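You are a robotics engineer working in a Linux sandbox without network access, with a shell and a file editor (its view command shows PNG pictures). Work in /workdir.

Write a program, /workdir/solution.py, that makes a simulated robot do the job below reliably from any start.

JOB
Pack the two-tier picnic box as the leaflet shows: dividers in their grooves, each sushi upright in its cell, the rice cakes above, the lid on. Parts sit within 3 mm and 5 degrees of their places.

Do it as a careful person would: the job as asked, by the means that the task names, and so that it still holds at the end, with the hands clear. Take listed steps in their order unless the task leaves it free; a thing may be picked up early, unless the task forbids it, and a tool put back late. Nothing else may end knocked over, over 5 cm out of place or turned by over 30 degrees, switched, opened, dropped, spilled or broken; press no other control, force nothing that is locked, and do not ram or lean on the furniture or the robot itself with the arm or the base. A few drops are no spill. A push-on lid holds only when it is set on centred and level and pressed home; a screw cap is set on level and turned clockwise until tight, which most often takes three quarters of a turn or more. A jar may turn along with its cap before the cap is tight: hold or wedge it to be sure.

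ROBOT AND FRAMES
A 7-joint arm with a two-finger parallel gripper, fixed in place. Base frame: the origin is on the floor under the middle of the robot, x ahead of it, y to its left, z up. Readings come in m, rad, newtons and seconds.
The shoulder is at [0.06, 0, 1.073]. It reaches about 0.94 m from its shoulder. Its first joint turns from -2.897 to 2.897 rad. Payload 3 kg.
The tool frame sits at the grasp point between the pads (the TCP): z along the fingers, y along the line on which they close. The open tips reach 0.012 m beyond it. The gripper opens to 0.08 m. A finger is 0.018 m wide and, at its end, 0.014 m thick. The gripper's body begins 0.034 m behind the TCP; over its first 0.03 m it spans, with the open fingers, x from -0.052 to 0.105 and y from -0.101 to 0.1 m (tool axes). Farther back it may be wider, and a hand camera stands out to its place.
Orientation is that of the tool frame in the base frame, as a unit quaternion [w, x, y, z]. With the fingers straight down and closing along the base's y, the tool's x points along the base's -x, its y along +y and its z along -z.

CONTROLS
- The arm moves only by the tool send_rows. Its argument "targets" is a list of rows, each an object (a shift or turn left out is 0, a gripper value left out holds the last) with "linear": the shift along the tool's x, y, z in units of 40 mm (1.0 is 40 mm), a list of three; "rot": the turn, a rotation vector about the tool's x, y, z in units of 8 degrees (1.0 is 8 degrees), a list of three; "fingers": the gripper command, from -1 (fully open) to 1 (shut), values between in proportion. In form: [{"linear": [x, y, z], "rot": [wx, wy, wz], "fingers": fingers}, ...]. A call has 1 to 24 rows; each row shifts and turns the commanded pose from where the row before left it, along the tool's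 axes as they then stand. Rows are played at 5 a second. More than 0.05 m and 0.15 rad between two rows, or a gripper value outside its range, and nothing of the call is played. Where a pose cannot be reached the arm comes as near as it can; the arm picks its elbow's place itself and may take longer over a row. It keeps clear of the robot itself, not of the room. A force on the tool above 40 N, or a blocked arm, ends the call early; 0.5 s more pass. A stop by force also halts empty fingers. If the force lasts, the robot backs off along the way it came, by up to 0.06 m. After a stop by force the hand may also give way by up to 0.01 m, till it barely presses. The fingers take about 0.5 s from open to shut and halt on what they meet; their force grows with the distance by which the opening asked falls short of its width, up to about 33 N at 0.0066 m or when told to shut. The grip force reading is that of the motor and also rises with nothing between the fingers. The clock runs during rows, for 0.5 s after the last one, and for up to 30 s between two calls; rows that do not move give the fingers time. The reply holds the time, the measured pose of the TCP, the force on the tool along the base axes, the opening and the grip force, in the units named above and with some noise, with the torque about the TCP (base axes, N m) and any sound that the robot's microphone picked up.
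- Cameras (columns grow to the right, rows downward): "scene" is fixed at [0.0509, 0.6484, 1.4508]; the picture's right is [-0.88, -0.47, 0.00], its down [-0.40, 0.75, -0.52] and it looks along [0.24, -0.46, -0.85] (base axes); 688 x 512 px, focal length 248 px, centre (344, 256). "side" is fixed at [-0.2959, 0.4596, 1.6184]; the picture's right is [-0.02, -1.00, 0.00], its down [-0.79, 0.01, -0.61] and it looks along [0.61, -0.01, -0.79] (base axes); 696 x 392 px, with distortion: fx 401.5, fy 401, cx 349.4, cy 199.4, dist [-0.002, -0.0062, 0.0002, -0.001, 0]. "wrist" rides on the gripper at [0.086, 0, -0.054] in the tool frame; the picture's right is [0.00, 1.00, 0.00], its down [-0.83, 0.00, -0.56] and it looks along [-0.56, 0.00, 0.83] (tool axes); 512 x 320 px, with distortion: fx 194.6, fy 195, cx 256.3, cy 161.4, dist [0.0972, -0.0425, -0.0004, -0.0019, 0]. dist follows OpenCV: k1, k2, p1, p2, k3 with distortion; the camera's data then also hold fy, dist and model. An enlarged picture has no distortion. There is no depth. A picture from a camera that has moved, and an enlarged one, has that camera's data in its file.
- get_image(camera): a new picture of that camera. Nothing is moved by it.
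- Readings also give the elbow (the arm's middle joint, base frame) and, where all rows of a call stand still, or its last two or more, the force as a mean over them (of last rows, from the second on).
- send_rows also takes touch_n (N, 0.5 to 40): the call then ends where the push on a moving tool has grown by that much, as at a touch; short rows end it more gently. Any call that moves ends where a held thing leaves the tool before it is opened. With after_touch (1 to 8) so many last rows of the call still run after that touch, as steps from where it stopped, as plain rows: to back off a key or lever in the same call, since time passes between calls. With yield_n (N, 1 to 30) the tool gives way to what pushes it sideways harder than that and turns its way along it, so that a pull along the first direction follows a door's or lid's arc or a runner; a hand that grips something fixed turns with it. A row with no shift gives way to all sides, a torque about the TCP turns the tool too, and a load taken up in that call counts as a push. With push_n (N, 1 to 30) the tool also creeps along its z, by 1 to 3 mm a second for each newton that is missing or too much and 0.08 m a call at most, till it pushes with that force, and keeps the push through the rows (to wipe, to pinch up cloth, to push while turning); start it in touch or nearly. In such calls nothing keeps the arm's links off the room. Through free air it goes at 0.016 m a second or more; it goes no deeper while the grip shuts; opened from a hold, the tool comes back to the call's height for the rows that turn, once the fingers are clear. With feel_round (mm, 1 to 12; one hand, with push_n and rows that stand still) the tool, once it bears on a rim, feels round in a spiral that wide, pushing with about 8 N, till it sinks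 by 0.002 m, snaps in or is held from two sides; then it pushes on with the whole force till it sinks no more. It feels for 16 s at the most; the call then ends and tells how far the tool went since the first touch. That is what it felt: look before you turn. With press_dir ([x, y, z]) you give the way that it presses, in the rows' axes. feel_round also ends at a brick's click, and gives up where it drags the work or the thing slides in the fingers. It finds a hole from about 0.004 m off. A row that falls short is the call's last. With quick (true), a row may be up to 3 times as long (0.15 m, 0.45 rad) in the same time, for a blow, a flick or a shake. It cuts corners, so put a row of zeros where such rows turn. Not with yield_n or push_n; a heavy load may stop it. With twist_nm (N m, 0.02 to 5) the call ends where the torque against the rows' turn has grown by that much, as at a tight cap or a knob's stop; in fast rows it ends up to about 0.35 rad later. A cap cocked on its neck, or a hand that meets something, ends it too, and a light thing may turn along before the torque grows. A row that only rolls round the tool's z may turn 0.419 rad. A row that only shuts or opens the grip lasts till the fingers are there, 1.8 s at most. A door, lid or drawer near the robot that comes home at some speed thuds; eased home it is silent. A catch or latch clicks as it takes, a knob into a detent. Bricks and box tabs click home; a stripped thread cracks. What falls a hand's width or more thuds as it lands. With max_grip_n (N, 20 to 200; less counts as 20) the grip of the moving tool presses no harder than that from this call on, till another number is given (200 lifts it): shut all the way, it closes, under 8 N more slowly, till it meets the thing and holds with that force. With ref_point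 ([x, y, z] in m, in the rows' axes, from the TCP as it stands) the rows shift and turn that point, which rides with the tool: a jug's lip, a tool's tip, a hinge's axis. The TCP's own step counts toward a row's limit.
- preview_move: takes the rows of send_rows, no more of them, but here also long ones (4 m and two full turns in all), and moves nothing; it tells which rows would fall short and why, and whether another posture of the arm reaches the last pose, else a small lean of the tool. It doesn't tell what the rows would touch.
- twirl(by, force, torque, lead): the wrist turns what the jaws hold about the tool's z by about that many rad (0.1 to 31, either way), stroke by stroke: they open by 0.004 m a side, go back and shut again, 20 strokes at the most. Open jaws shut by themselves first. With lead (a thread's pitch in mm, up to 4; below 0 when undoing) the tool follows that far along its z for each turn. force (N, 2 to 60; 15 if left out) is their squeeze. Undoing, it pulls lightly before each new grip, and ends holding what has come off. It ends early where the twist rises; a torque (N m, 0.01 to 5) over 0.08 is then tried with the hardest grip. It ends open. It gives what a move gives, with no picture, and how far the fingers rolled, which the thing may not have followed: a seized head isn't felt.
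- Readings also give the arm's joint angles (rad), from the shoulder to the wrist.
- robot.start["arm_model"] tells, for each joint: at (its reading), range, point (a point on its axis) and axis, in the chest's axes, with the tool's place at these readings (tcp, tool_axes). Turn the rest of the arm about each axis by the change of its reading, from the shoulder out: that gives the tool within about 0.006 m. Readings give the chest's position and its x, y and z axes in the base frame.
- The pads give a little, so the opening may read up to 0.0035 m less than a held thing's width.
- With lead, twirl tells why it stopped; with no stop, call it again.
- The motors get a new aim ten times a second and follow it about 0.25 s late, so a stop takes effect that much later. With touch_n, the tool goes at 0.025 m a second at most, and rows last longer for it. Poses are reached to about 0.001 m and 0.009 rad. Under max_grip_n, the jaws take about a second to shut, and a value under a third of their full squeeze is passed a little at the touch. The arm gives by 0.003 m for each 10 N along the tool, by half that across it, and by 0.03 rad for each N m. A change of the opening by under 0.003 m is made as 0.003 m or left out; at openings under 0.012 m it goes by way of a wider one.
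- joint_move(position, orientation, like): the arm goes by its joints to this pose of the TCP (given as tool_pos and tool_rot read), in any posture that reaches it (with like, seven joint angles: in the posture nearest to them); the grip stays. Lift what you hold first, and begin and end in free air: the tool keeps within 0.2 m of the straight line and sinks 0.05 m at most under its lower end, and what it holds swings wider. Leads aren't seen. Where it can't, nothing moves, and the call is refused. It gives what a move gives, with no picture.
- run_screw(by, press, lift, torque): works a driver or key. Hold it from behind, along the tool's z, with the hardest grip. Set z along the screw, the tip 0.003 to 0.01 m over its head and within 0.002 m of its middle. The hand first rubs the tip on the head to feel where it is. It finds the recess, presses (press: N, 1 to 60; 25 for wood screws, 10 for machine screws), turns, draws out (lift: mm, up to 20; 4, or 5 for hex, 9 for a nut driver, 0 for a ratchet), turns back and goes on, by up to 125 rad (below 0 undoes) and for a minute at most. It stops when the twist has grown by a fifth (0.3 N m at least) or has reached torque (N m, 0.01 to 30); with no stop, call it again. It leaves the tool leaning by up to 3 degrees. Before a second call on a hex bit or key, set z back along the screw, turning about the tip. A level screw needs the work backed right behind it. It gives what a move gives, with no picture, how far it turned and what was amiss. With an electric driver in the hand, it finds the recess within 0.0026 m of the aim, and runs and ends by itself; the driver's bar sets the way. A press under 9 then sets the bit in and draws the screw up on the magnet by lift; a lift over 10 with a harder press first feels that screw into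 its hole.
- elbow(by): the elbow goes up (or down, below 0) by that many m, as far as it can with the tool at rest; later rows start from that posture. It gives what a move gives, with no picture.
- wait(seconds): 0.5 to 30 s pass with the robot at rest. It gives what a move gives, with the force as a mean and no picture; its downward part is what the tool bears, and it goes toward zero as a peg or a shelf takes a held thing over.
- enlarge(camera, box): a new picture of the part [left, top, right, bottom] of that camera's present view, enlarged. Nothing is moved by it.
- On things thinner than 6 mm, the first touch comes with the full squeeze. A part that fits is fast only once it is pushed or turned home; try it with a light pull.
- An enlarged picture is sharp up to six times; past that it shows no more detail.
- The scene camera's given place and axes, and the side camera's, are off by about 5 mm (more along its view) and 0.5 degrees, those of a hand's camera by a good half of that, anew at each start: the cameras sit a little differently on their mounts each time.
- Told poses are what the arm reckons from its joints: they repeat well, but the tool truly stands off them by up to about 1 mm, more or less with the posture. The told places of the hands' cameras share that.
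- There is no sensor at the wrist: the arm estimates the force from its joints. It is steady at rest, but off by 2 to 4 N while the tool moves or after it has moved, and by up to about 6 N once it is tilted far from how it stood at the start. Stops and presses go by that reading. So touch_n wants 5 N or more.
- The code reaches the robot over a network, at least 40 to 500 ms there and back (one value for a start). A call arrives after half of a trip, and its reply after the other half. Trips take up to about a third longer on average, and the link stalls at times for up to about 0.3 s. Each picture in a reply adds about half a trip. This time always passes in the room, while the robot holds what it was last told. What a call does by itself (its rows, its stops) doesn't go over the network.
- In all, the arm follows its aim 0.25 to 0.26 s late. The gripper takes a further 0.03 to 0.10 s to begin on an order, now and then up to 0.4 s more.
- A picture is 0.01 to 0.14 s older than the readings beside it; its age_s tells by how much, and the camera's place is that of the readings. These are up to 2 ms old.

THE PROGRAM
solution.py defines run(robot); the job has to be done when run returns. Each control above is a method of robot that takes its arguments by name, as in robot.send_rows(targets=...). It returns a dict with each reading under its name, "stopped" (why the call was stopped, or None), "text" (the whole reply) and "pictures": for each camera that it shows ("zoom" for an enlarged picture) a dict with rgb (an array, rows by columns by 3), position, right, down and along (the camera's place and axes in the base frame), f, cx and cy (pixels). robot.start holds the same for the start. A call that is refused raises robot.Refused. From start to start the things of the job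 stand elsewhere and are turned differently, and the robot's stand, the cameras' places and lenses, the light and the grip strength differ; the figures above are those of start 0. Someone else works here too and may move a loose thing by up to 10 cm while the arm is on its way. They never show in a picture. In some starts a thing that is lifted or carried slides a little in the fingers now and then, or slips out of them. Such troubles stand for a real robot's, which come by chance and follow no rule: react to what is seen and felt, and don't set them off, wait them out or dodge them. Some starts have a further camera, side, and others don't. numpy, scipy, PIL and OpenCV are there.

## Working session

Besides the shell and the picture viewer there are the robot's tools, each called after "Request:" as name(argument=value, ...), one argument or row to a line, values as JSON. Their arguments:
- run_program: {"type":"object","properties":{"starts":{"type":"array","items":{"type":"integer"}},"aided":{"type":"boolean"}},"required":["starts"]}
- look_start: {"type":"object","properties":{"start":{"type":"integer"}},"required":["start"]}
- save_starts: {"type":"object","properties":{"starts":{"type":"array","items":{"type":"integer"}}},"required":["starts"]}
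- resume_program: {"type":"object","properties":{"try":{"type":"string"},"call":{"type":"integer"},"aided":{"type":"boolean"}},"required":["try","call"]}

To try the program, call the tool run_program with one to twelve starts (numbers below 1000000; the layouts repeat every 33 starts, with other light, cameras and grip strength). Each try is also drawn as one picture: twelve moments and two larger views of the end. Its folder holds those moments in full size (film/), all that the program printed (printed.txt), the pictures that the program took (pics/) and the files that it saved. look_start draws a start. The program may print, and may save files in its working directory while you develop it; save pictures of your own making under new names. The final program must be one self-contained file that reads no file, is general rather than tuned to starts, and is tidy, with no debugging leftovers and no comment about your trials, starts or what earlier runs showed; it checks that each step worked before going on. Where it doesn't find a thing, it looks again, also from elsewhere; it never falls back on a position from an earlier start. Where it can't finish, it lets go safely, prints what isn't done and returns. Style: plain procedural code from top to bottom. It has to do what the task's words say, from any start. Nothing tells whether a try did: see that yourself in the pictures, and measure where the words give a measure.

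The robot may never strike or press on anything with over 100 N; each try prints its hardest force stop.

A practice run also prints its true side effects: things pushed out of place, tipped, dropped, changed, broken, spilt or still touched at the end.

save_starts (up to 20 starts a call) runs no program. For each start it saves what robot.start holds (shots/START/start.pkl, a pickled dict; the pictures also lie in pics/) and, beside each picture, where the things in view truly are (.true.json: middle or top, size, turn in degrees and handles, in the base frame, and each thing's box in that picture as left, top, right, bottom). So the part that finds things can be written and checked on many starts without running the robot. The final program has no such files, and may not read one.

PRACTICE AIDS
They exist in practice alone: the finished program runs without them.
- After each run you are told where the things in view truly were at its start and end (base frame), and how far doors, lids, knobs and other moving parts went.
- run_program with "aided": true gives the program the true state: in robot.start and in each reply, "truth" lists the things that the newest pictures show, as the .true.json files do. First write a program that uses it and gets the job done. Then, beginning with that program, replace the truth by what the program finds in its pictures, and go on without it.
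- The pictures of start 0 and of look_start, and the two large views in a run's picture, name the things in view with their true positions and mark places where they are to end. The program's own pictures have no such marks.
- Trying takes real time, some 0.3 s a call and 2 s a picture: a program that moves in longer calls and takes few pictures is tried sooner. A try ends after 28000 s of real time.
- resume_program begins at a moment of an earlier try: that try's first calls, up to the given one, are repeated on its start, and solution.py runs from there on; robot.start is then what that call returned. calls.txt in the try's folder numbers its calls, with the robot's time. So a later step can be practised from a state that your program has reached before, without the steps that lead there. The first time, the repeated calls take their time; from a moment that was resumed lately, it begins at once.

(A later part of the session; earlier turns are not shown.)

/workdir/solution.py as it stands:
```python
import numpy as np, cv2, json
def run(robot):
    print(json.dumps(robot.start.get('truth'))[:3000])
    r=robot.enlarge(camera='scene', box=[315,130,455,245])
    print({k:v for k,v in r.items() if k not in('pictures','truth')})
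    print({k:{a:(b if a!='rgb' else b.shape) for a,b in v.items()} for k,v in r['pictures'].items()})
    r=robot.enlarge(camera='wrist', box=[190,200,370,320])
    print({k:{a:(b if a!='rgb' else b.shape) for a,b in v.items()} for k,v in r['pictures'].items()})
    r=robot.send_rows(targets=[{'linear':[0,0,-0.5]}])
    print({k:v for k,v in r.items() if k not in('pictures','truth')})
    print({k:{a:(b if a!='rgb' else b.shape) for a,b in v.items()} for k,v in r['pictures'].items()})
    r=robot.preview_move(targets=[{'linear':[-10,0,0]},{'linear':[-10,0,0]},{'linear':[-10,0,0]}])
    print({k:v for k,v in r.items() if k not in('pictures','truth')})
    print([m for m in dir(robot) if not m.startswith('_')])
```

```bash
cd /workdir; ls -R runs/003_start1; cat runs/003_start1/calls.txt; head -c 1500 runs/003_start1/printed.txt
```

```text
runs/003_start1:
calls.txt
film
film.png
pics
printed.txt
solution.py

runs/003_start1/film:
00_0s.png
01_0s.png
02_0s.png
03_0s.png
04_0s.png
05_0s.png
06_1s.png
07_1s.png
08_1s.png
09_1s.png
10_1s.png
11_1s.png

runs/003_start1/pics:
000_scene.json
000_scene.png
000_side.json
000_side.png
000_wrist.json
000_wrist.png
001_zoom.json
001_zoom.png
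002_zoom.json
002_zoom.png
1 0.1 s enlarge
2 0.2 s enlarge
3 1.1 s send_rows
4 1.2 s preview_move
[{"name": "lower tier", "centre": [0.548, 0.336, 0.767], "size": [0.19, 0.166, 0.05], "yaw": -45.0, "tilt": 0, "foot_top_z": [0.742, 0.792]}, {"name": "upper tier", "centre": [0.775, 0.144, 0.765], "size": [0.19, 0.166, 0.05], "yaw": -36.0, "tilt": 0, "foot_top_z": [0.74, 0.79]}, {"name": "picnic box lid", "centre": [0.39, 0.513, 0.754], "size": [0.19, 0.166, 0.028], "yaw": -45.0, "tilt": 0, "foot_top_z": [0.74, 0.768]}, {"name": "long notched divider", "centre": [0.463, 0.25, 0.756], "size": [0.179, 0.004, 0.024], "yaw": -45.0, "tilt": 0, "foot_top_z": [0.744, 0.768]}, {"name": "long notched divider", "centre": [0.443, 0.23, 0.756], "size": [0.179, 0.004, 0.024], "yaw": -45.0, "tilt": 0, "foot_top_z": [0.744, 0.768]}, {"name": "short notched divider", "centre": [0.423, 0.211, 0.756], "size": [0.155, 0.004, 0.024], "yaw": -45.0, "tilt": 0, "foot_top_z": [0.744, 0.768]}, {"name": "short notched divider", "centre": [0.403, 0.191, 0.756], "size": [0.155, 0.004, 0.024], "yaw": -45.0, "tilt": 0, "foot_top_z": [0.744, 0.768]}, {"name": "plain divider", "centre": [0.383, 0.171, 0.756], "size": [0.155, 0.004, 0.024], "yaw": -45.0, "tilt": 0, "foot_top_z": [0.744, 0.768]}, {"name": "salmon sushi", "centre": [0.279, 0.244, 0.754], "size": [0.034, 0.034, 0.028], "yaw": -139.0, "tilt": 0, "foot_top_z": [0.74, 0.768]}, {"name": "salmon sushi", "centre": [0.134, 0.621, 0.754], "size": [0.034, 0.034, 0.028], "yaw": -92.0, "tilt": 0, "foot_top_z": [0.74, 0.768]}, {"name": "tuna sushi", "cent
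```

View /workdir/runs/003_start1/film.png

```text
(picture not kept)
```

View /workdir/runs/003_start1/pics/001_zoom.png

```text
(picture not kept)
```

```bash
cd /workdir; mkdir -p dev; cat > dev/lib0.py <<'E'
import numpy as np, cv2, json, pickle
from scipy.spatial.transform import Rotation as Rot
class S: pass
def upd(r):
    if 'tool_pos' in r:
        S.r=r
        S.p=np.array(r['tool_pos']); q=r['tool_rot']; S.R=Rot.from_quat([q[1],q[2],q[3],q[0]]).as_matrix()
    return r
def down(yaw, pitch=0.0):
    # yaw: heading (deg) in which the camera looks; pitch: fingers lean that way
    a=np.radians(yaw)
    R=np.array([[-np.cos(a),-np.sin(a),0],[-np.sin(a),np.cos(a),0],[0,0,-1.]])
    return R@Rot.from_rotvec([0,-np.radians(pitch),0]).as_matrix()
def rows_to(p0,R0,p,R,step=0.04,rstep=0.14,f=None):
    rv=Rot.from_matrix(R0.T@R).as_rotvec()
    n=max(1,int(np.ceil(max(np.linalg.norm(p-p0)/step,np.linalg.norm(rv)/rstep))))
    out=[];Rk=R0
    for k in range(n):
        row={'linear':(Rk.T@(p-p0)/n/0.04).tolist(),'rot':(np.degrees(rv)/n/8).tolist()}
        if f is not None: row['fingers']=f
        out.append(row); Rk=Rk@Rot.from_rotvec(rv/n).as_matrix()
    return out
def move(p,R=None,step=0.04,f=None,**kw):
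    p=np.array(p,float); R=S.R if R is None else R
    rows=rows_to(S.p,S.R,p,R,step,f=f)
    for i in range(0,len(rows),24):
        r=upd(S.robot.send_rows(targets=rows[i:i+24],**kw))
        if r['stopped']: print('STOP',r['stopped']); break
    print('move',np.round(p,4),'err',np.round((S.p-p)*1000,1),np.round(np.degrees(Rot.from_matrix(R.T@S.R).as_rotvec()),2),r['ft_force'],r['opening'],r['gripper_force'],r['joint angles'])
    return r
def fg(w): return float(1-2*w/0.08)
def grip(w,n=1,**kw):
    r=upd(S.robot.send_rows(targets=[{'fingers':fg(w)}]*n,**kw)); print('grip',w,r['opening'],r['gripper_force'],r['ft_force'],r['stopped']); return r
CAM=np.array([0.086,0,-0.054]); ALONG=np.array([-0.56,0,0.828])
def aim(pt,dist,yaw,pitch=0):
    R=down(yaw,pitch); return np.array(pt)-R@ALONG*dist-R@CAM, R
def zoom(pt,k,cam='wrist',pic=None):
    c=pic or S.pic
    d=np.array(pt)-c['position']; z=d@c['along']
    u=c['cx']+c['f']*(d@c['right'])/z; v=c['cy']+c['f']*(d@c['down'])/z
    h,w=c['rgb'].shape[:2]; bw,bh=w/k/2,h/k/2
    u=np.clip(u,bw,w-bw); v=np.clip(v,bh,h-bh)
    return S.robot.enlarge(camera=cam,box=[int(u-bw),int(v-bh),int(u+bw),int(v+bh)])
def snap(cam='wrist'):
    r=S.robot.get_image(camera=cam); S.pic=r['pictures'][cam]; return r
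def init(robot):
    S.robot=robot; upd(robot.start)
def find(name,r=None):
    return [t for t in (r or S.robot.start)['truth'] if name in t['name']]
E
cat > dev/e1.py <<'E'
def run(robot):
    init(robot)
    lo=np.array(find('lower tier')[0]['centre']); u=np.array([1,-1,0])/2**.5; v=np.array([1,1,0])/2**.5; z=np.array([0,0,1.])
    leaf=lo+0.19*v+0.10*z
    move(*aim(leaf,0.36,45,25)); r=snap(); print({k:v for k,v in r.items() if k not in('pictures','truth')})
    for du in (-0.1,0.0,0.1):
        for dz in (0.07,0,-0.07):
            zoom(leaf+du*u+dz*z+0.3*dz*v,5)
    move(*aim(lo,0.25,45,0)); snap()
    for du in (-0.06,0.06):
        for dv in (-0.05,0.06):
            zoom(lo+du*u+dv*v,4)
    rk=lo-0.177*v
    move(*aim(rk,0.22,45,0)); snap()
    zoom(rk,2.5)
    for du in (-0.06,0.06):
        zoom(rk+du*u,4)
    move(*aim(rk,0.22,-45,0)); snap()
    zoom(rk,2.5)
    move(*aim(lo,0.25,-45,0)); snap()
    zoom(lo,2.5); zoom(lo+0.08*u,5)
    up=np.array(find('upper tier')[0]['centre'])
    move(*aim(up,0.25,20,0)); snap()
    zoom(up,2.5)
    move(*aim(up-0.17*v-0.03*u,0.22,20,0)); snap()
    zoom(up-0.17*v-0.03*u,3)
    li=np.array(find('lid')[0]['centre'])
    move(*aim(li,0.25,45,0)); snap()
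    zoom(li,2.5)
    move(*aim(li-0.17*v-0.07*u,0.22,65,0)); snap()
    for t in find('tuna')+find('cucu'):
        zoom(t['centre'],6)
    move(S.p+[0,0,0.1])
    snap()
    robot.enlarge(camera='wrist',box=[128,160,384,320])
    grip(0.034); snap()
    robot.enlarge(camera='wrist',box=[192,200,320,280])
    grip(0.0); snap()
    robot.enlarge(camera='wrist',box=[192,200,320,280])
    snap('scene'); zoom(S.p,6,'scene')
    snap('side'); zoom(S.p,6,'side')
E
cat dev/lib0.py dev/e1.py > solution.py
```

```text
(no output)
```

Request:
run_program(
  starts=[1],
  aided=true,
)

```text
start 1: the program ran to its end; ended at 31 s after 57 calls; force stops 0; side effects: none; picture: runs/004_start1/film.png
truly, at the start (base frame, m): lower tier middle [0.548, 0.336, 0.767], turned -45.0 degrees; upper tier middle [0.775, 0.144, 0.765], turned -36.0 degrees; picnic box lid middle [0.39, 0.513, 0.754], turned -45.0 degrees; long notched divider middle [0.463, 0.25, 0.756], turned -45.0 degrees; long notched divider middle [0.443, 0.23, 0.756], turned -45.0 degrees; short notched divider middle [0.423, 0.211, 0.756], turned -45.0 degrees; short notched divider middle [0.403, 0.191, 0.756], turned -45.0 degrees; plain divider middle [0.383, 0.171, 0.756], turned -45.0 degrees; salmon sushi middle [0.279, 0.244, 0.754], turned -139.0 degrees; salmon sushi middle [0.134, 0.621, 0.754], turned -92.0 degrees; tuna sushi middle [0.083, 0.433, 0.754], turned 29.0 degrees; tuna sushi middle [0.236, 0.482, 0.764], turned 151.0 degrees; egg sushi middle [0.06, 0.545, 0.754], turned -128.0 degrees; egg sushi middle [0.325, 0.29, 0.764], turned 148.0 degrees; cucumber roll middle [0.243, 0.655, 0.753], turned 113.0 degrees; cucumber roll middle [0.145, 0.407, 0.759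], turned -17.0 degrees
truly, at the end (base frame, m): lower tier middle [0.548, 0.336, 0.767], turned -45.0 degrees; upper tier middle [0.775, 0.144, 0.765], turned -36.0 degrees; picnic box lid middle [0.39, 0.513, 0.754], turned -45.0 degrees; long notched divider middle [0.463, 0.25, 0.756], turned -45.0 degrees; long notched divider middle [0.443, 0.23, 0.756], turned -45.0 degrees; short notched divider middle [0.423, 0.211, 0.756], turned -45.0 degrees; short notched divider middle [0.403, 0.191, 0.756], turned -45.0 degrees; plain divider middle [0.383, 0.171, 0.756], turned -45.0 degrees; salmon sushi middle [0.279, 0.244, 0.754], turned -139.0 degrees; salmon sushi middle [0.134, 0.621, 0.754], turned -92.0 degrees; tuna sushi middle [0.083, 0.433, 0.754], turned 29.0 degrees; tuna sushi middle [0.236, 0.482, 0.764], turned 151.0 degrees; egg sushi middle [0.06, 0.545, 0.754], turned -128.0 degrees; egg sushi middle [0.325, 0.29, 0.764], turned 148.0 degrees; cucumber roll middle [0.243, 0.655, 0.753], turned 113.0 degrees; cucumber roll middle [0.145, 0.407, 0.759], turned -17.0 degrees
move [0.5353 0.3233 1.0394] err [-0.1  0.9  0.4] [-0.02 -0.01 -0.04] [-1.1, -0.5, 0.2] 0.08 0.0 [1.058, -0.038, -0.461, 2.349, 0.162, 0.403, -0.328]
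{'stopped': None, 'text': 'taken', 'taken': ''}
move [0.5098 0.2978 0.92  ] err [ 0.4 -0.8 -0.4] [-0.27 -0.24 -0.03] [0.2, 0.3, 1.1] 0.08 0.2 [1.117, 0.222, -0.534, 2.25, 0.182, 0.705, -0.33]
move [0.3965 0.1845 0.8952] err [-0.8 -0.   0.5] [ 0.11  0.04 -0.03] [1.6, 1.6, 0.7] 0.08 0.1 [1.044, -0.171, -0.578, 2.773, -0.192, 0.518, -0.147]
move [0.3965 0.2371 0.8952] err [0.4 0.5 0.1] [ 0.27 -0.24  0.54] [-0.2, -2.3, 0.9] 0.08 0.0 [0.932, -0.068, -0.325, 2.683, -0.052, 0.529, 1.449]
move [0.5098 0.3742 0.92  ] err [-0.9  0.7  0.2] [ 0.15  0.06 -0.23] [-0.1, -0.1, 1.2] 0.08 0.0 [1.026, 0.323, -0.34, 2.077, 0.155, 0.768, 1.372]
move [0.7243 0.1255 0.918 ] err [1.1 0.6 0.2] [ 0.04 -0.23 -0.04] [-0.9, -0.3, 0.0] 0.08 0.1 [0.391, 0.565, -0.236, 1.686, 0.161, 0.906, -0.26]
move [0.5986 0.0323 0.8932] err [-0.4 -1.2 -0.3] [-0.28 -0.4  -0.28] [1.1, 0.9, 1.5] 0.08 0.0 [0.34, 0.253, -0.279, 2.262, 0.127, 0.635, -0.387]
move [0.3518 0.4748 0.907 ] err [1.6 1.5 0.7] [0.02 0.26 0.44] [-0.6, -1.5, 0.6] 0.08 0.0 [0.948, 0.265, 0.072, 2.178, -0.028, 0.703, 0.258]
move [0.2046 0.4086 0.8822] err [ 0.6 -1.9 -0.6] [-0.04 -0.16 -0.09] [0.3, 1.2, 2.5] 0.08 0.0 [1.012, 0.019, 0.215, 2.628, -0.01, 0.49, 0.099]
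move [0.2052 0.4067 0.9816] err [0.1 0.9 0.2] [-0.06  0.1   0.16] [0.0, 0.3, -0.2] 0.08 0.1 [1.011, -0.222, 0.22, 2.564, 0.07, 0.792, 0.04]
grip 0.034 0.0343 0.0 [-0.3, 0.3, -0.1] None
grip 0.0 0.0 29.0 [-0.3, 0.5, -0.1] None
```

```bash
cd /workdir; ls runs/004_start1/pics | grep png | tr '\n' ' '; cat > dev/mont.py <<'E'
import sys, cv2, numpy as np, glob
# mont.py out cols run idx...
out,cols,run=sys.argv[1],int(sys.argv[2]),sys.argv[3]
sc=1.0
ims=[]
for a in sys.argv[4:]:
    if a.startswith('x'): sc=float(a[1:]); continue
    if '-' in a: lo,hi=a.split('-'); ids=range(int(lo),int(hi)+1)
    else: ids=[int(a)]
    for i in ids:
        fs=sorted(glob.glob(f'{run}/pics/{i:03d}_*.png'))
        if not fs: continue
        im=cv2.imread(fs[0]); im=cv2.resize(im,None,fx=sc,fy=sc,interpolation=cv2.INTER_CUBIC if sc>1 else cv2.INTER_AREA)
        cv2.putText(im,str(i),(4,16),0,0.55,(0,255,255),1); ims.append(im)
H=max(i.shape[0] for i in ims); W=max(i.shape[1] for i in ims)
rows=-(-len(ims)//cols); M=np.zeros((rows*H,cols*W,3),np.uint8)
for k,im in enumerate(ims): M[k//cols*H:k//cols*H+im.shape[0],k%cols*W:k%cols*W+im.shape[1]]=im
cv2.imwrite(out,M)
E
python3 dev/mont.py tmp/a.png 3 runs/004_start1 2 5 8 3 6 9 4 7 10; python3 dev/mont.py tmp/b.png 3 runs/004_start1 11-19
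```

```text
000_scene.png 000_side.png 000_wrist.png 002_wrist.png 003_zoom.png 004_zoom.png 005_zoom.png 006_zoom.png 007_zoom.png 008_zoom.png 009_zoom.png 010_zoom.png 011_zoom.png 014_wrist.png 015_zoom.png 016_zoom.png 017_zoom.png 018_zoom.png 020_wrist.png 021_zoom.png 022_zoom.png 023_zoom.png 026_wrist.png 027_zoom.png 029_wrist.png 031_zoom.png 032_zoom.png 034_wrist.png 035_zoom.png 037_wrist.png 038_zoom.png 041_wrist.png 042_zoom.png 045_wrist.png 046_zoom.png 047_zoom.png 048_zoom.png 049_zoom.png 051_wrist.png 052_zoom.png 054_wrist.png 055_zoom.png 057_wrist.png 058_zoom.png 060_scene.png 061_zoom.png 062_side.png 063_zoom.png 
```

View /workdir/tmp/a.png

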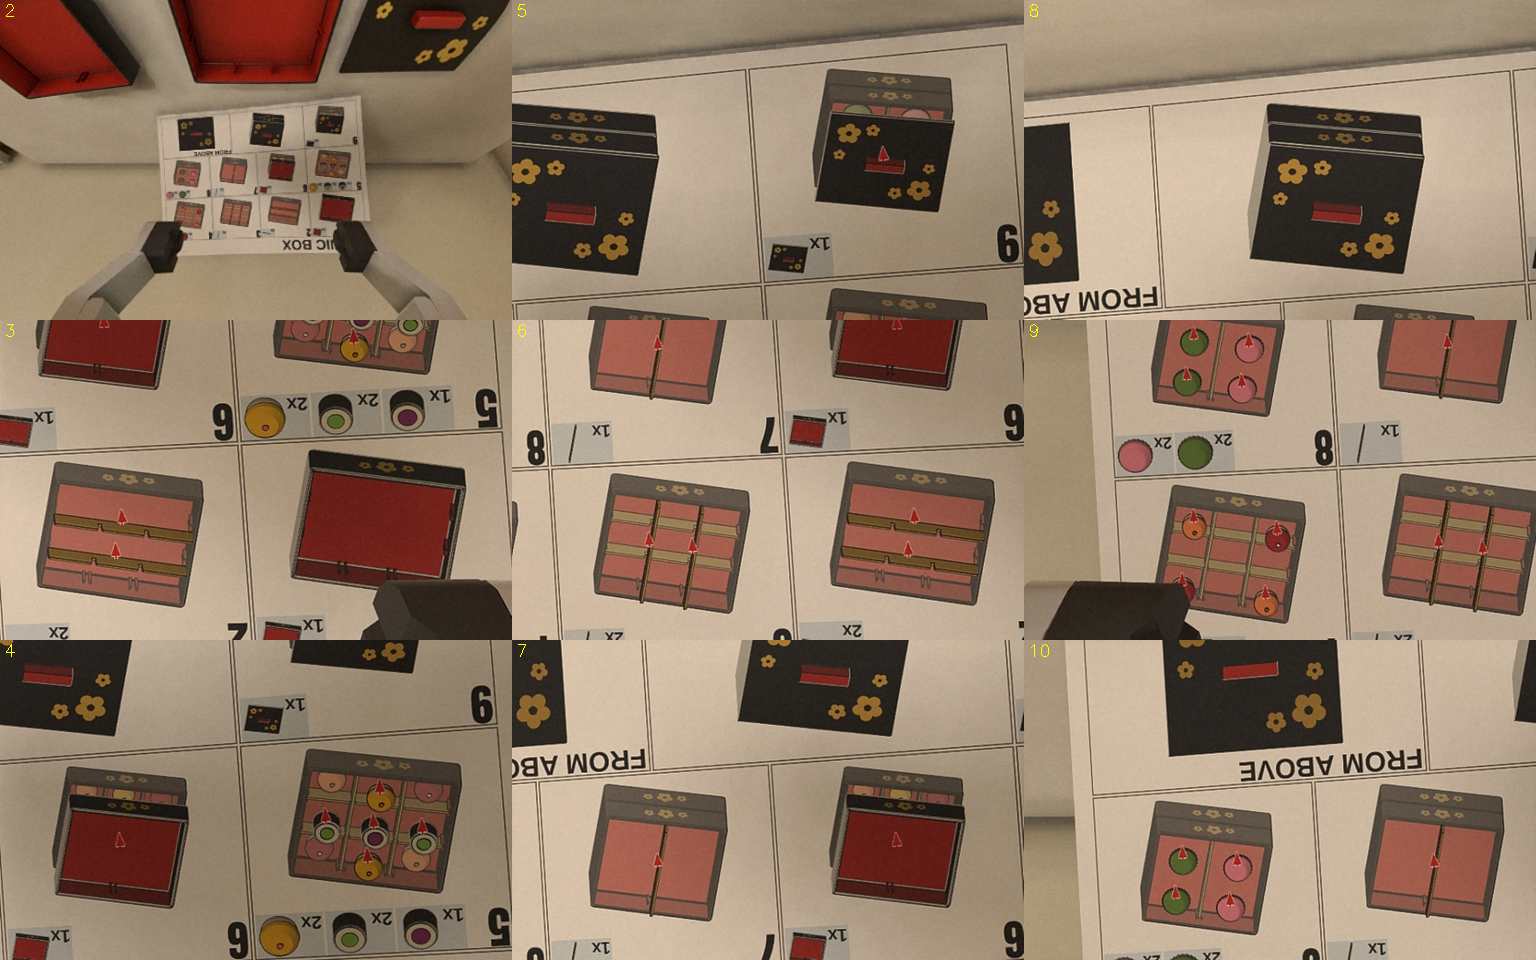

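View /workdir/tmp/b.png

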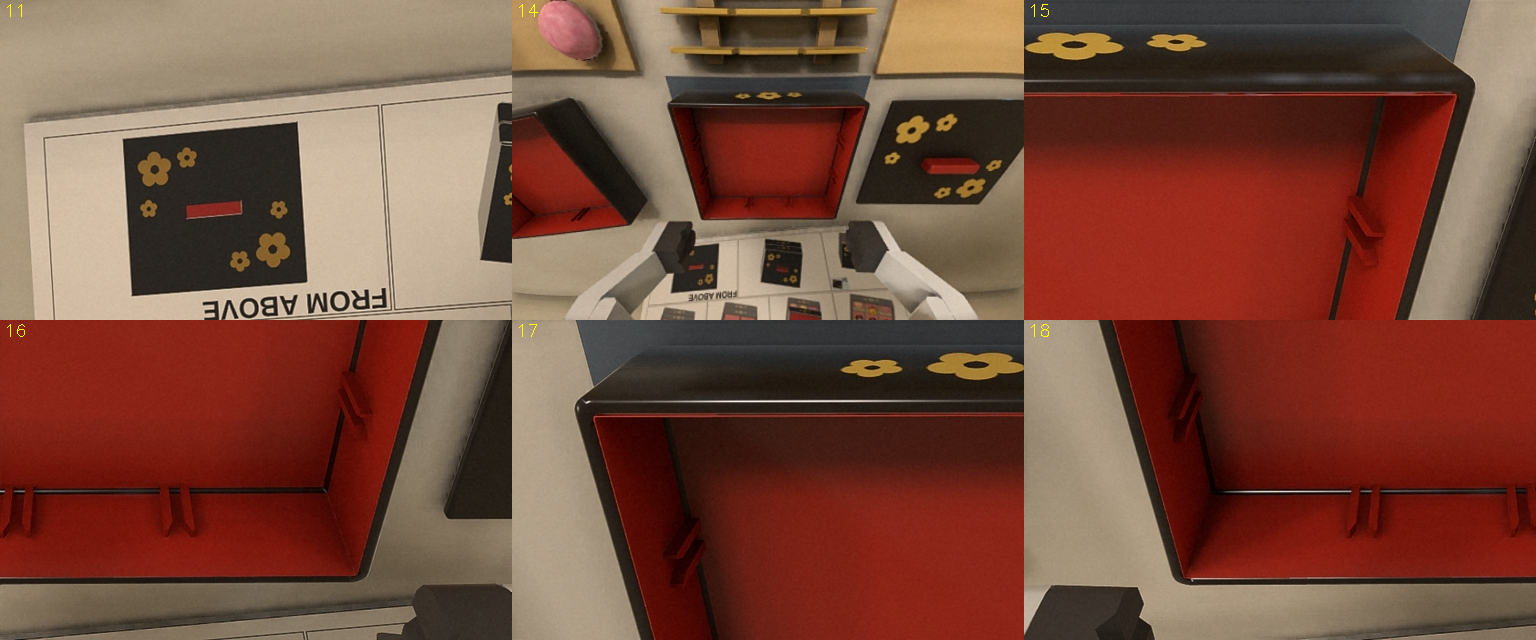

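```bash
cd /workdir; python3 dev/mont.py tmp/a.png 3 runs/004_start1 20-35; python3 dev/mont.py tmp/b.png 3 runs/004_start1 37-49;  python3 dev/mont.py tmp/c.png 3 runs/004_start1 52 55 58 x0.74 61 63
```

```text
(no output)
```

View /workdir/tmp/a.png

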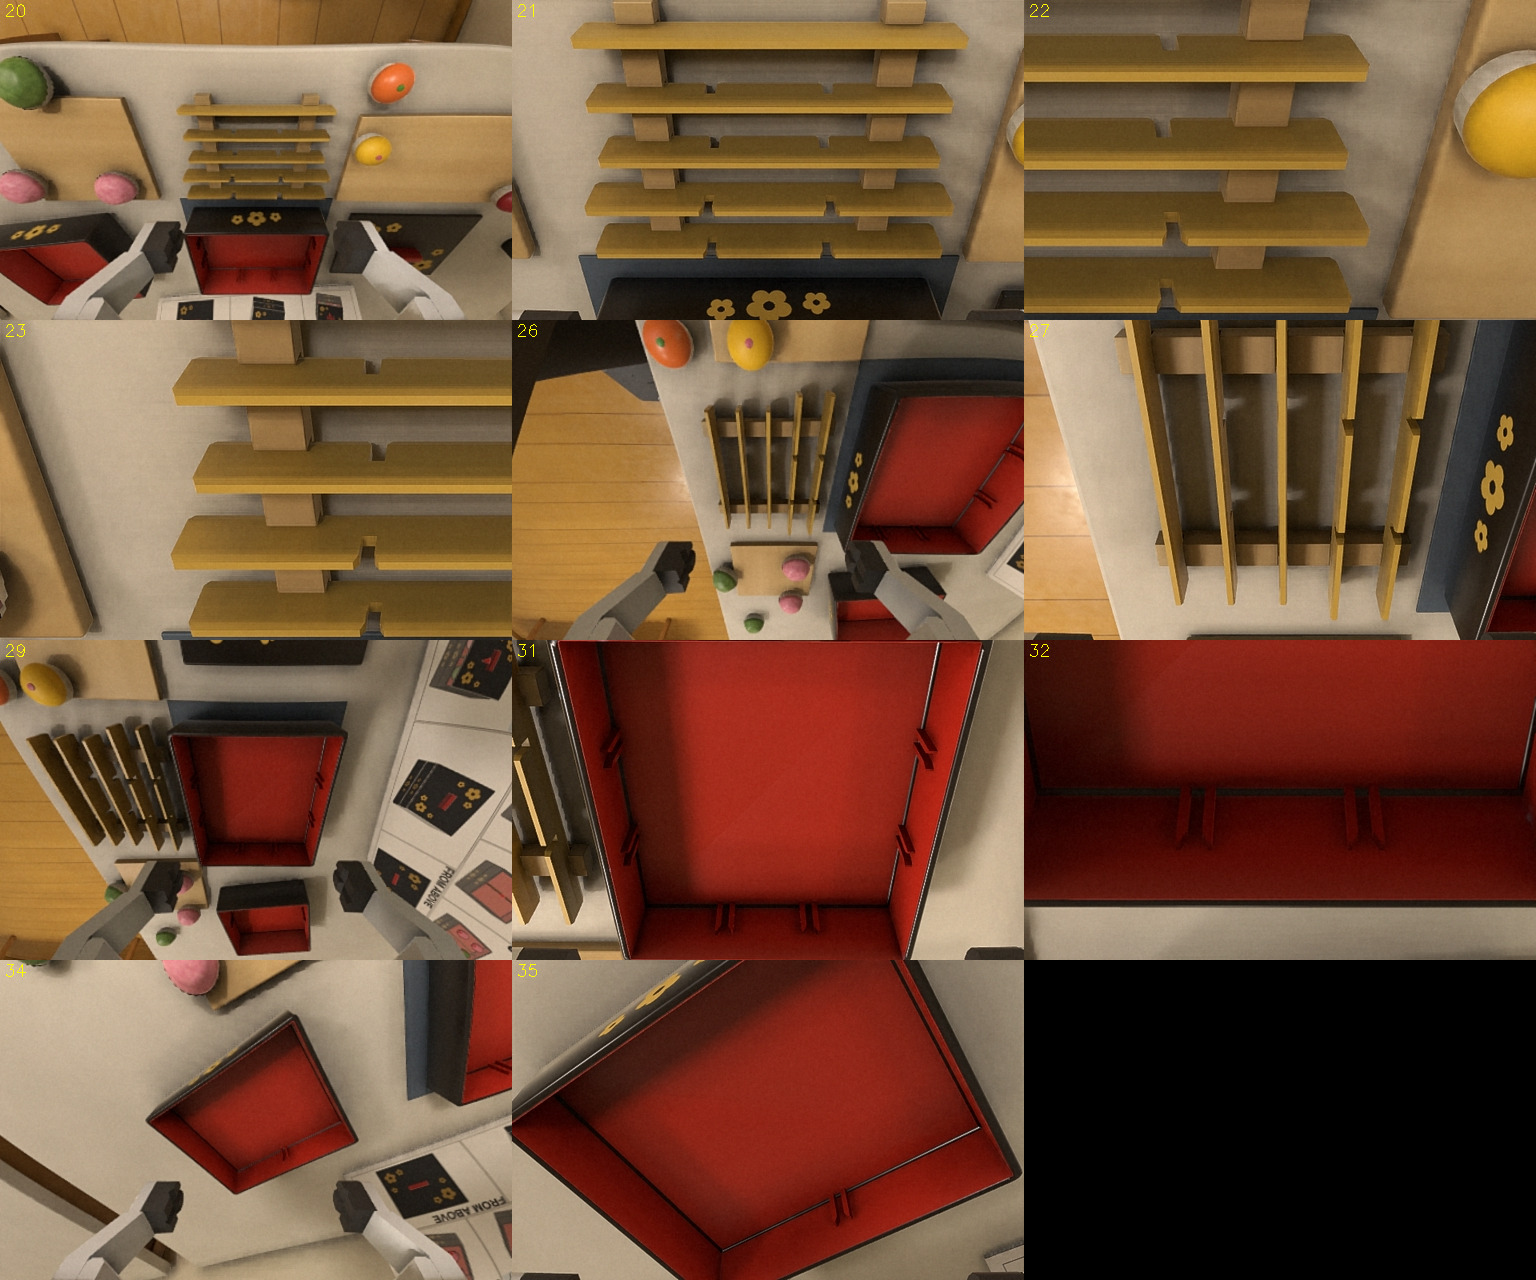

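View /workdir/tmp/b.png

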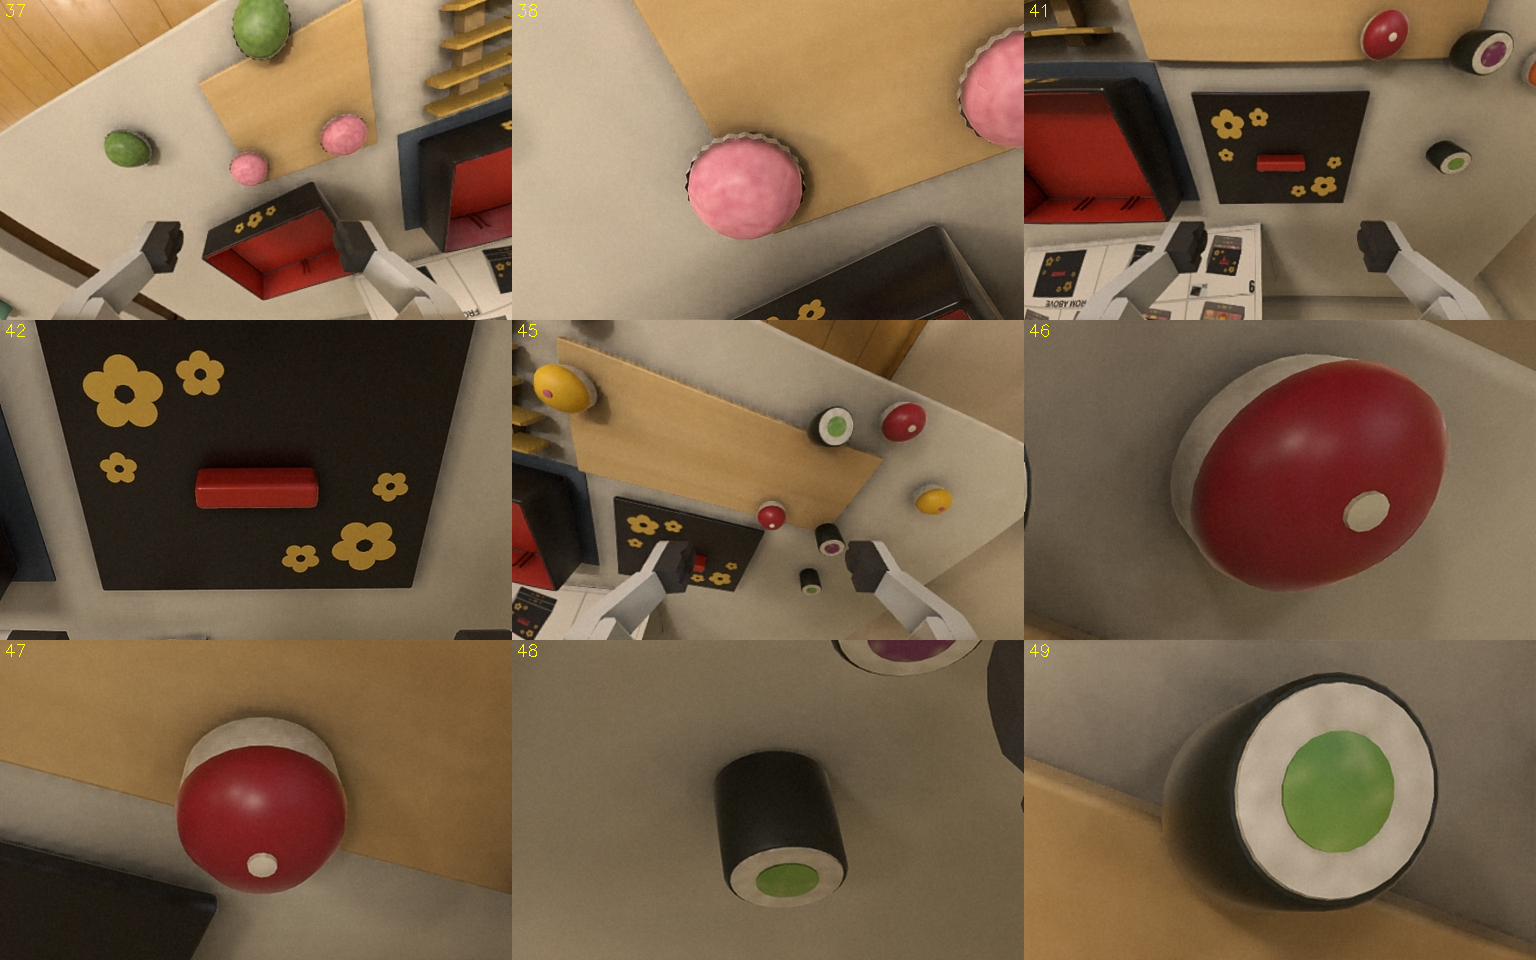

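View /workdir/tmp/c.png

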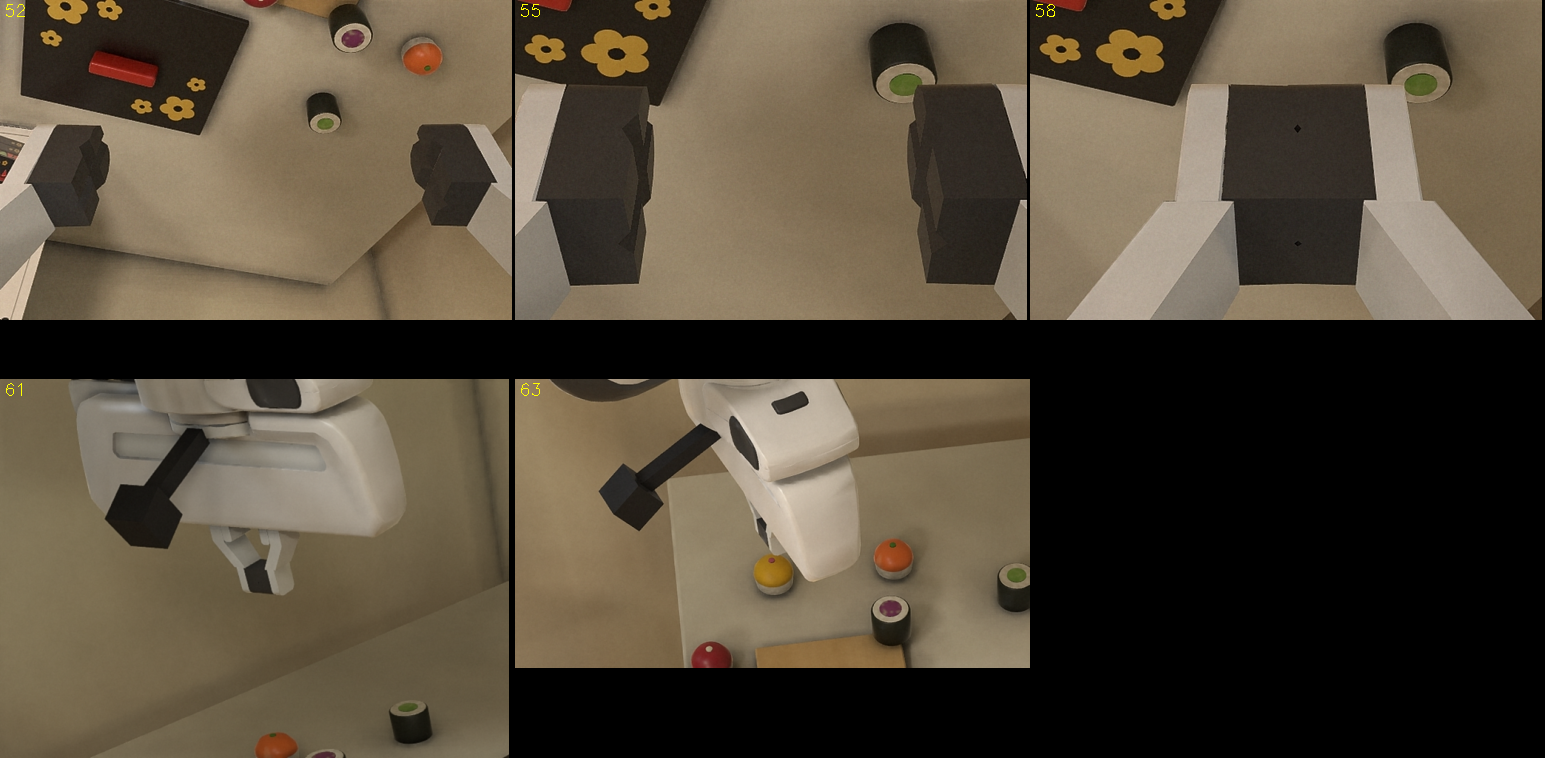

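```bash
cd /workdir; cat > dev/common.py <<'E'
import pickle, json, numpy as np, cv2, glob
def load_start(s):
    st=pickle.load(open(f'/workdir/shots/{s}/start.pkl','rb'))
    th={}
    for f in glob.glob(f'/workdir/shots/{s}/pics/*.true.json'):
        for t in json.load(open(f))['things']:
            th[(t['name'],tuple(t['centre']))]=t
    return st,list(th.values())
def load_pic(run,i):
    f=sorted(glob.glob(f'{run}/pics/{i:03d}_*.png'))[0]
    c=json.load(open(f[:-4]+'.json'))
    for k in ('position','right','down','along','dist'):
        if k in c: c[k]=np.array(c[k],float)
    c['rgb']=cv2.imread(f)[...,::-1].copy(); c['name']=f
    return c
def project(c,P):
    d=np.asarray(P,float)-c['position']; z=d@c['along']
    x=d@c['right']/z; y=d@c['down']/z
    if 'dist' in c:
        k1,k2,p1,p2,k3=c['dist']; r2=x*x+y*y; g=1+k1*r2+k2*r2*r2+k3*r2**3
        x,y=x*g+2*p1*x*y+p2*(r2+2*x*x),y*g+p1*(r2+2*y*y)+2*p2*x*y
    return np.stack([c['cx']+c['f']*x,c['cy']+c.get('fy',c['f'])*y],-1)
def plane(c,o,a,b,w,h,res):
    X,Y=np.meshgrid(np.arange(w)*res,np.arange(h)*res)
    P=np.asarray(o)+X[...,None]*a+Y[...,None]*b
    uv=project(c,P).astype(np.float32)
    return cv2.remap(c['rgb'],uv[...,0],uv[...,1],cv2.INTER_CUBIC)
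E
cat > tmp/lay.py <<'E'
import sys; sys.path.insert(0,'dev')
from common import *
ims=[];lf=[]
for s in range(20):
    st,th=load_start(s)
    pl=[t for t in th if t['name']=='plain divider'][0]
    a=np.radians(pl['yaw']); u=np.array([np.cos(a),np.sin(a),0]); v=np.array([-np.sin(a),np.cos(a),0])
    o=np.array(pl['centre'])+0.233*v
    sh=np.array([0.06,0,0])
    def uv(p): return np.round([(np.array(p)-o)@u,(np.array(p)-o)@v],3)
    txt=f"{s} yaw {pl['yaw']} shoulder {uv(sh)}"
    for n in('lower tier','upper tier','picnic box lid'):
        t=[t for t in th if t['name']==n][0]
        txt+=f" | {n[:5]} {uv(t['centre'])} {(t['yaw']-pl['yaw']+180)%360-180:.0f} d={np.linalg.norm((t['centre']-sh)[:2]):.3f} t{t['tilt']}"
    su=[t for t in th if 'sushi' in t['name'] or 'roll' in t['name']]
    txt+=f" | tilts {[t['tilt'] for t in su if t['tilt']]} maxd {max(np.linalg.norm((t['centre']-sh)[:2]) for t in su):.2f} mind {min(np.linalg.norm((t['centre']-sh)[:2]) for t in su):.2f}"
    print(txt)
    best=max([c for k,c in st['pictures'].items() if k!='wrist'],key=lambda c:c['f']*(c['position'][2]-.74)**1.0/np.linalg.norm(c['position']-o)**2)
    oo=o-0.65*u+0.3*v; oo[2]=0.76
    im=plane(best,oo,u,-v,500,270,0.0025); cv2.putText(im,str(s),(5,20),0,.7,(255,255,0),2); ims.append(im)
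    best=max([c for k,c in st['pictures'].items() if k!='wrist'],key=lambda c:c['f']*abs((c['position']-o-0.2*v)@(-0.85*v+np.array([0,0,.5])))/np.linalg.norm(c['position']-o-0.2*v)**2)
    w=np.array([0,0,.87])+0.5*v
    oo=o-0.22*u+0.13*v+0.3*w; oo[2]-=0.016
    im=plane(best,oo,u,-w,400,290,0.0011); cv2.putText(im,str(s),(5,20),0,.7,(255,255,0),2); lf.append(im)
cv2.imwrite('tmp/a.png',np.vstack([np.hstack(ims[i:i+4]) for i in range(0,20,4)])[...,::-1])
cv2.imwrite('tmp/b.png',np.vstack([np.hstack(lf[i:i+5]) for i in range(0,20,5)])[...,::-1])
E
python3 tmp/lay.py
```

```text
0 yaw -45.0 shoulder [-0.007 -0.683] | lower [ 0.001 -0.   ] 0 d=0.682 t0 | upper [0.314 0.098] -87 d=0.844 t0 | picni [-0.236  0.071] -6 d=0.788 t0 | tilts [] maxd 0.84 mind 0.49
1 yaw -45.0 shoulder [-0.107 -0.582] | lower [0. 0.] 0 d=0.592 t0 | upper [0.296 0.025] 9 d=0.729 t0 | picni [-0.237  0.014] 0 d=0.610 t0 | tilts [26] maxd 0.68 mind 0.33
2 yaw -45.0 shoulder [-0.107 -0.732] | lower [-0.031  0.046] -1 d=0.782 t0 | upper [0.254 0.046] 86 d=0.858 t0 | picni [-0.283  0.022] 12 d=0.774 t0 | tilts [36] maxd 0.78 mind 0.48
3 yaw -45.0 shoulder [-0.108 -0.633] | lower [0.049 0.036] -105 d=0.687 t0 | upper [0.352 0.043] 116 d=0.817 t0 | picni [-0.25   0.065] 2 d=0.712 t0 | tilts [] maxd 0.70 mind 0.39
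4 yaw -45.0 shoulder [-0.058 -0.582] | lower [-0.001  0.035] 156 d=0.620 t0 | upper [0.255 0.027] 178 d=0.685 t0 | picni [-0.235  0.049] -99 d=0.656 t0 | tilts [] maxd 0.68 mind 0.34
5 yaw -45.0 shoulder [-0.058 -0.582] | lower [0.035 0.043] -95 d=0.633 t0 | upper [0.354 0.102] 114 d=0.799 t0 | picni [-0.244  0.034] 4 d=0.643 t0 | tilts [] maxd 0.70 mind 0.39
6 yaw -45.0 shoulder [-0.057 -0.733] | lower [-0.018  0.053] 87 d=0.787 t0 | upper [0.195 0.03 ] -92 d=0.804 t0 | picni [-0.257  0.027] -1 d=0.786 t0 | tilts [23] maxd 0.87 mind 0.50
7 yaw -45.0 shoulder [-0.107 -0.732] | lower [0. 0.] 0 d=0.740 t0 | upper [0.21  0.025] -91 d=0.821 t0 | picni [-0.257  0.017] 9 d=0.764 t0 | tilts [] maxd 0.83 mind 0.47
8 yaw -45.0 shoulder [-0.158 -0.733] | lower [-0.001 -0.   ] 0 d=0.749 t0 | upper [0.272 0.037] -168 d=0.882 t0 | picni [-0.215  0.044] 93 d=0.779 t0 | tilts [] maxd 0.88 mind 0.47
9 yaw -45.0 shoulder [-0.158 -0.583] | lower [ 0.    -0.001] 0 d=0.603 t0 | upper [0.252 0.044] 1 d=0.749 t0 | picni [-0.25   0.014] -2 d=0.605 t0 | tilts [] maxd 0.65 mind 0.32
10 yaw -45.0 shoulder [-0.108 -0.633] | lower [-0.008  0.013] 179 d=0.653 t0 | upper [0.276 0.036] -8 d=0.772 t0 | picni [-0.251  0.015] -2 d=0.663 t0 | tilts [] maxd 0.73 mind 0.39
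11 yaw -45.0 shoulder [-0.058 -0.732] | lower [0. 0.] 0 d=0.735 t0 | upper [0.237 0.045] 3 d=0.831 t0 | picni [-0.246  0.036] 5 d=0.791 t0 | tilts [] maxd 0.85 mind 0.52
12 yaw -45.0 shoulder [-0.107 -0.683] | lower [0.016 0.027] -83 d=0.721 t0 | upper [0.29  0.041] 20 d=0.826 t0 | picni [-0.294  0.02 ] 85 d=0.727 t0 | tilts [35] maxd 0.81 mind 0.46
13 yaw -45.0 shoulder [-0.158 -0.633] | lower [-0.  0.] 0 d=0.652 t0 | upper [0.263 0.023] 1 d=0.779 t0 | picni [-0.25   0.015] -2 d=0.654 t0 | tilts [] maxd 0.80 mind 0.37
14 yaw -45.0 shoulder [-0.058 -0.732] | lower [0.028 0.036] -17 d=0.773 t0 | upper [0.322 0.051] 175 d=0.871 t0 | picni [-0.33   0.053] -4 d=0.831 t0 | tilts [] maxd 0.79 mind 0.48
15 yaw -45.0 shoulder [-0.208 -0.683] | lower [-0.  0.] 0 d=0.714 t0 | upper [0.281 0.035] 6 d=0.868 t0 | picni [-0.252  0.039] -93 d=0.723 t0 | tilts [40, 20] maxd 0.75 mind 0.45
16 yaw -45.0 shoulder [-0.107 -0.732] | lower [0. 0.] 0 d=0.740 t0 | upper [0.268 0.038] 6 d=0.857 t0 | picni [-0.233  0.032] 78 d=0.775 t0 | tilts [128, 22] maxd 0.78 mind 0.48
17 yaw -90.0 shoulder [-0.15  -0.715] | lower [ 0. -0.] 0 d=0.731 t0 | upper [0.264 0.024] 4 d=0.847 t0 | picni [-0.25   0.015] -2 d=0.737 t0 | tilts [] maxd 0.87 mind 0.45
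18 yaw -45.0 shoulder [-0.158 -0.682] | lower [0.001 0.054] -9 d=0.753 t0 | upper [0.248 0.034] -11 d=0.823 t0 | picni [-0.235  0.044] -75 d=0.730 t0 | tilts [29] maxd 0.75 mind 0.44
19 yaw -45.0 shoulder [-0.057 -0.733] | lower [-0.03   0.031] -179 d=0.764 t0 | upper [0.234 0.024] 92 d=0.811 t0 | picni [-0.298  0.043] -81 d=0.813 t0 | tilts [29] maxd 0.66 mind 0.48
```

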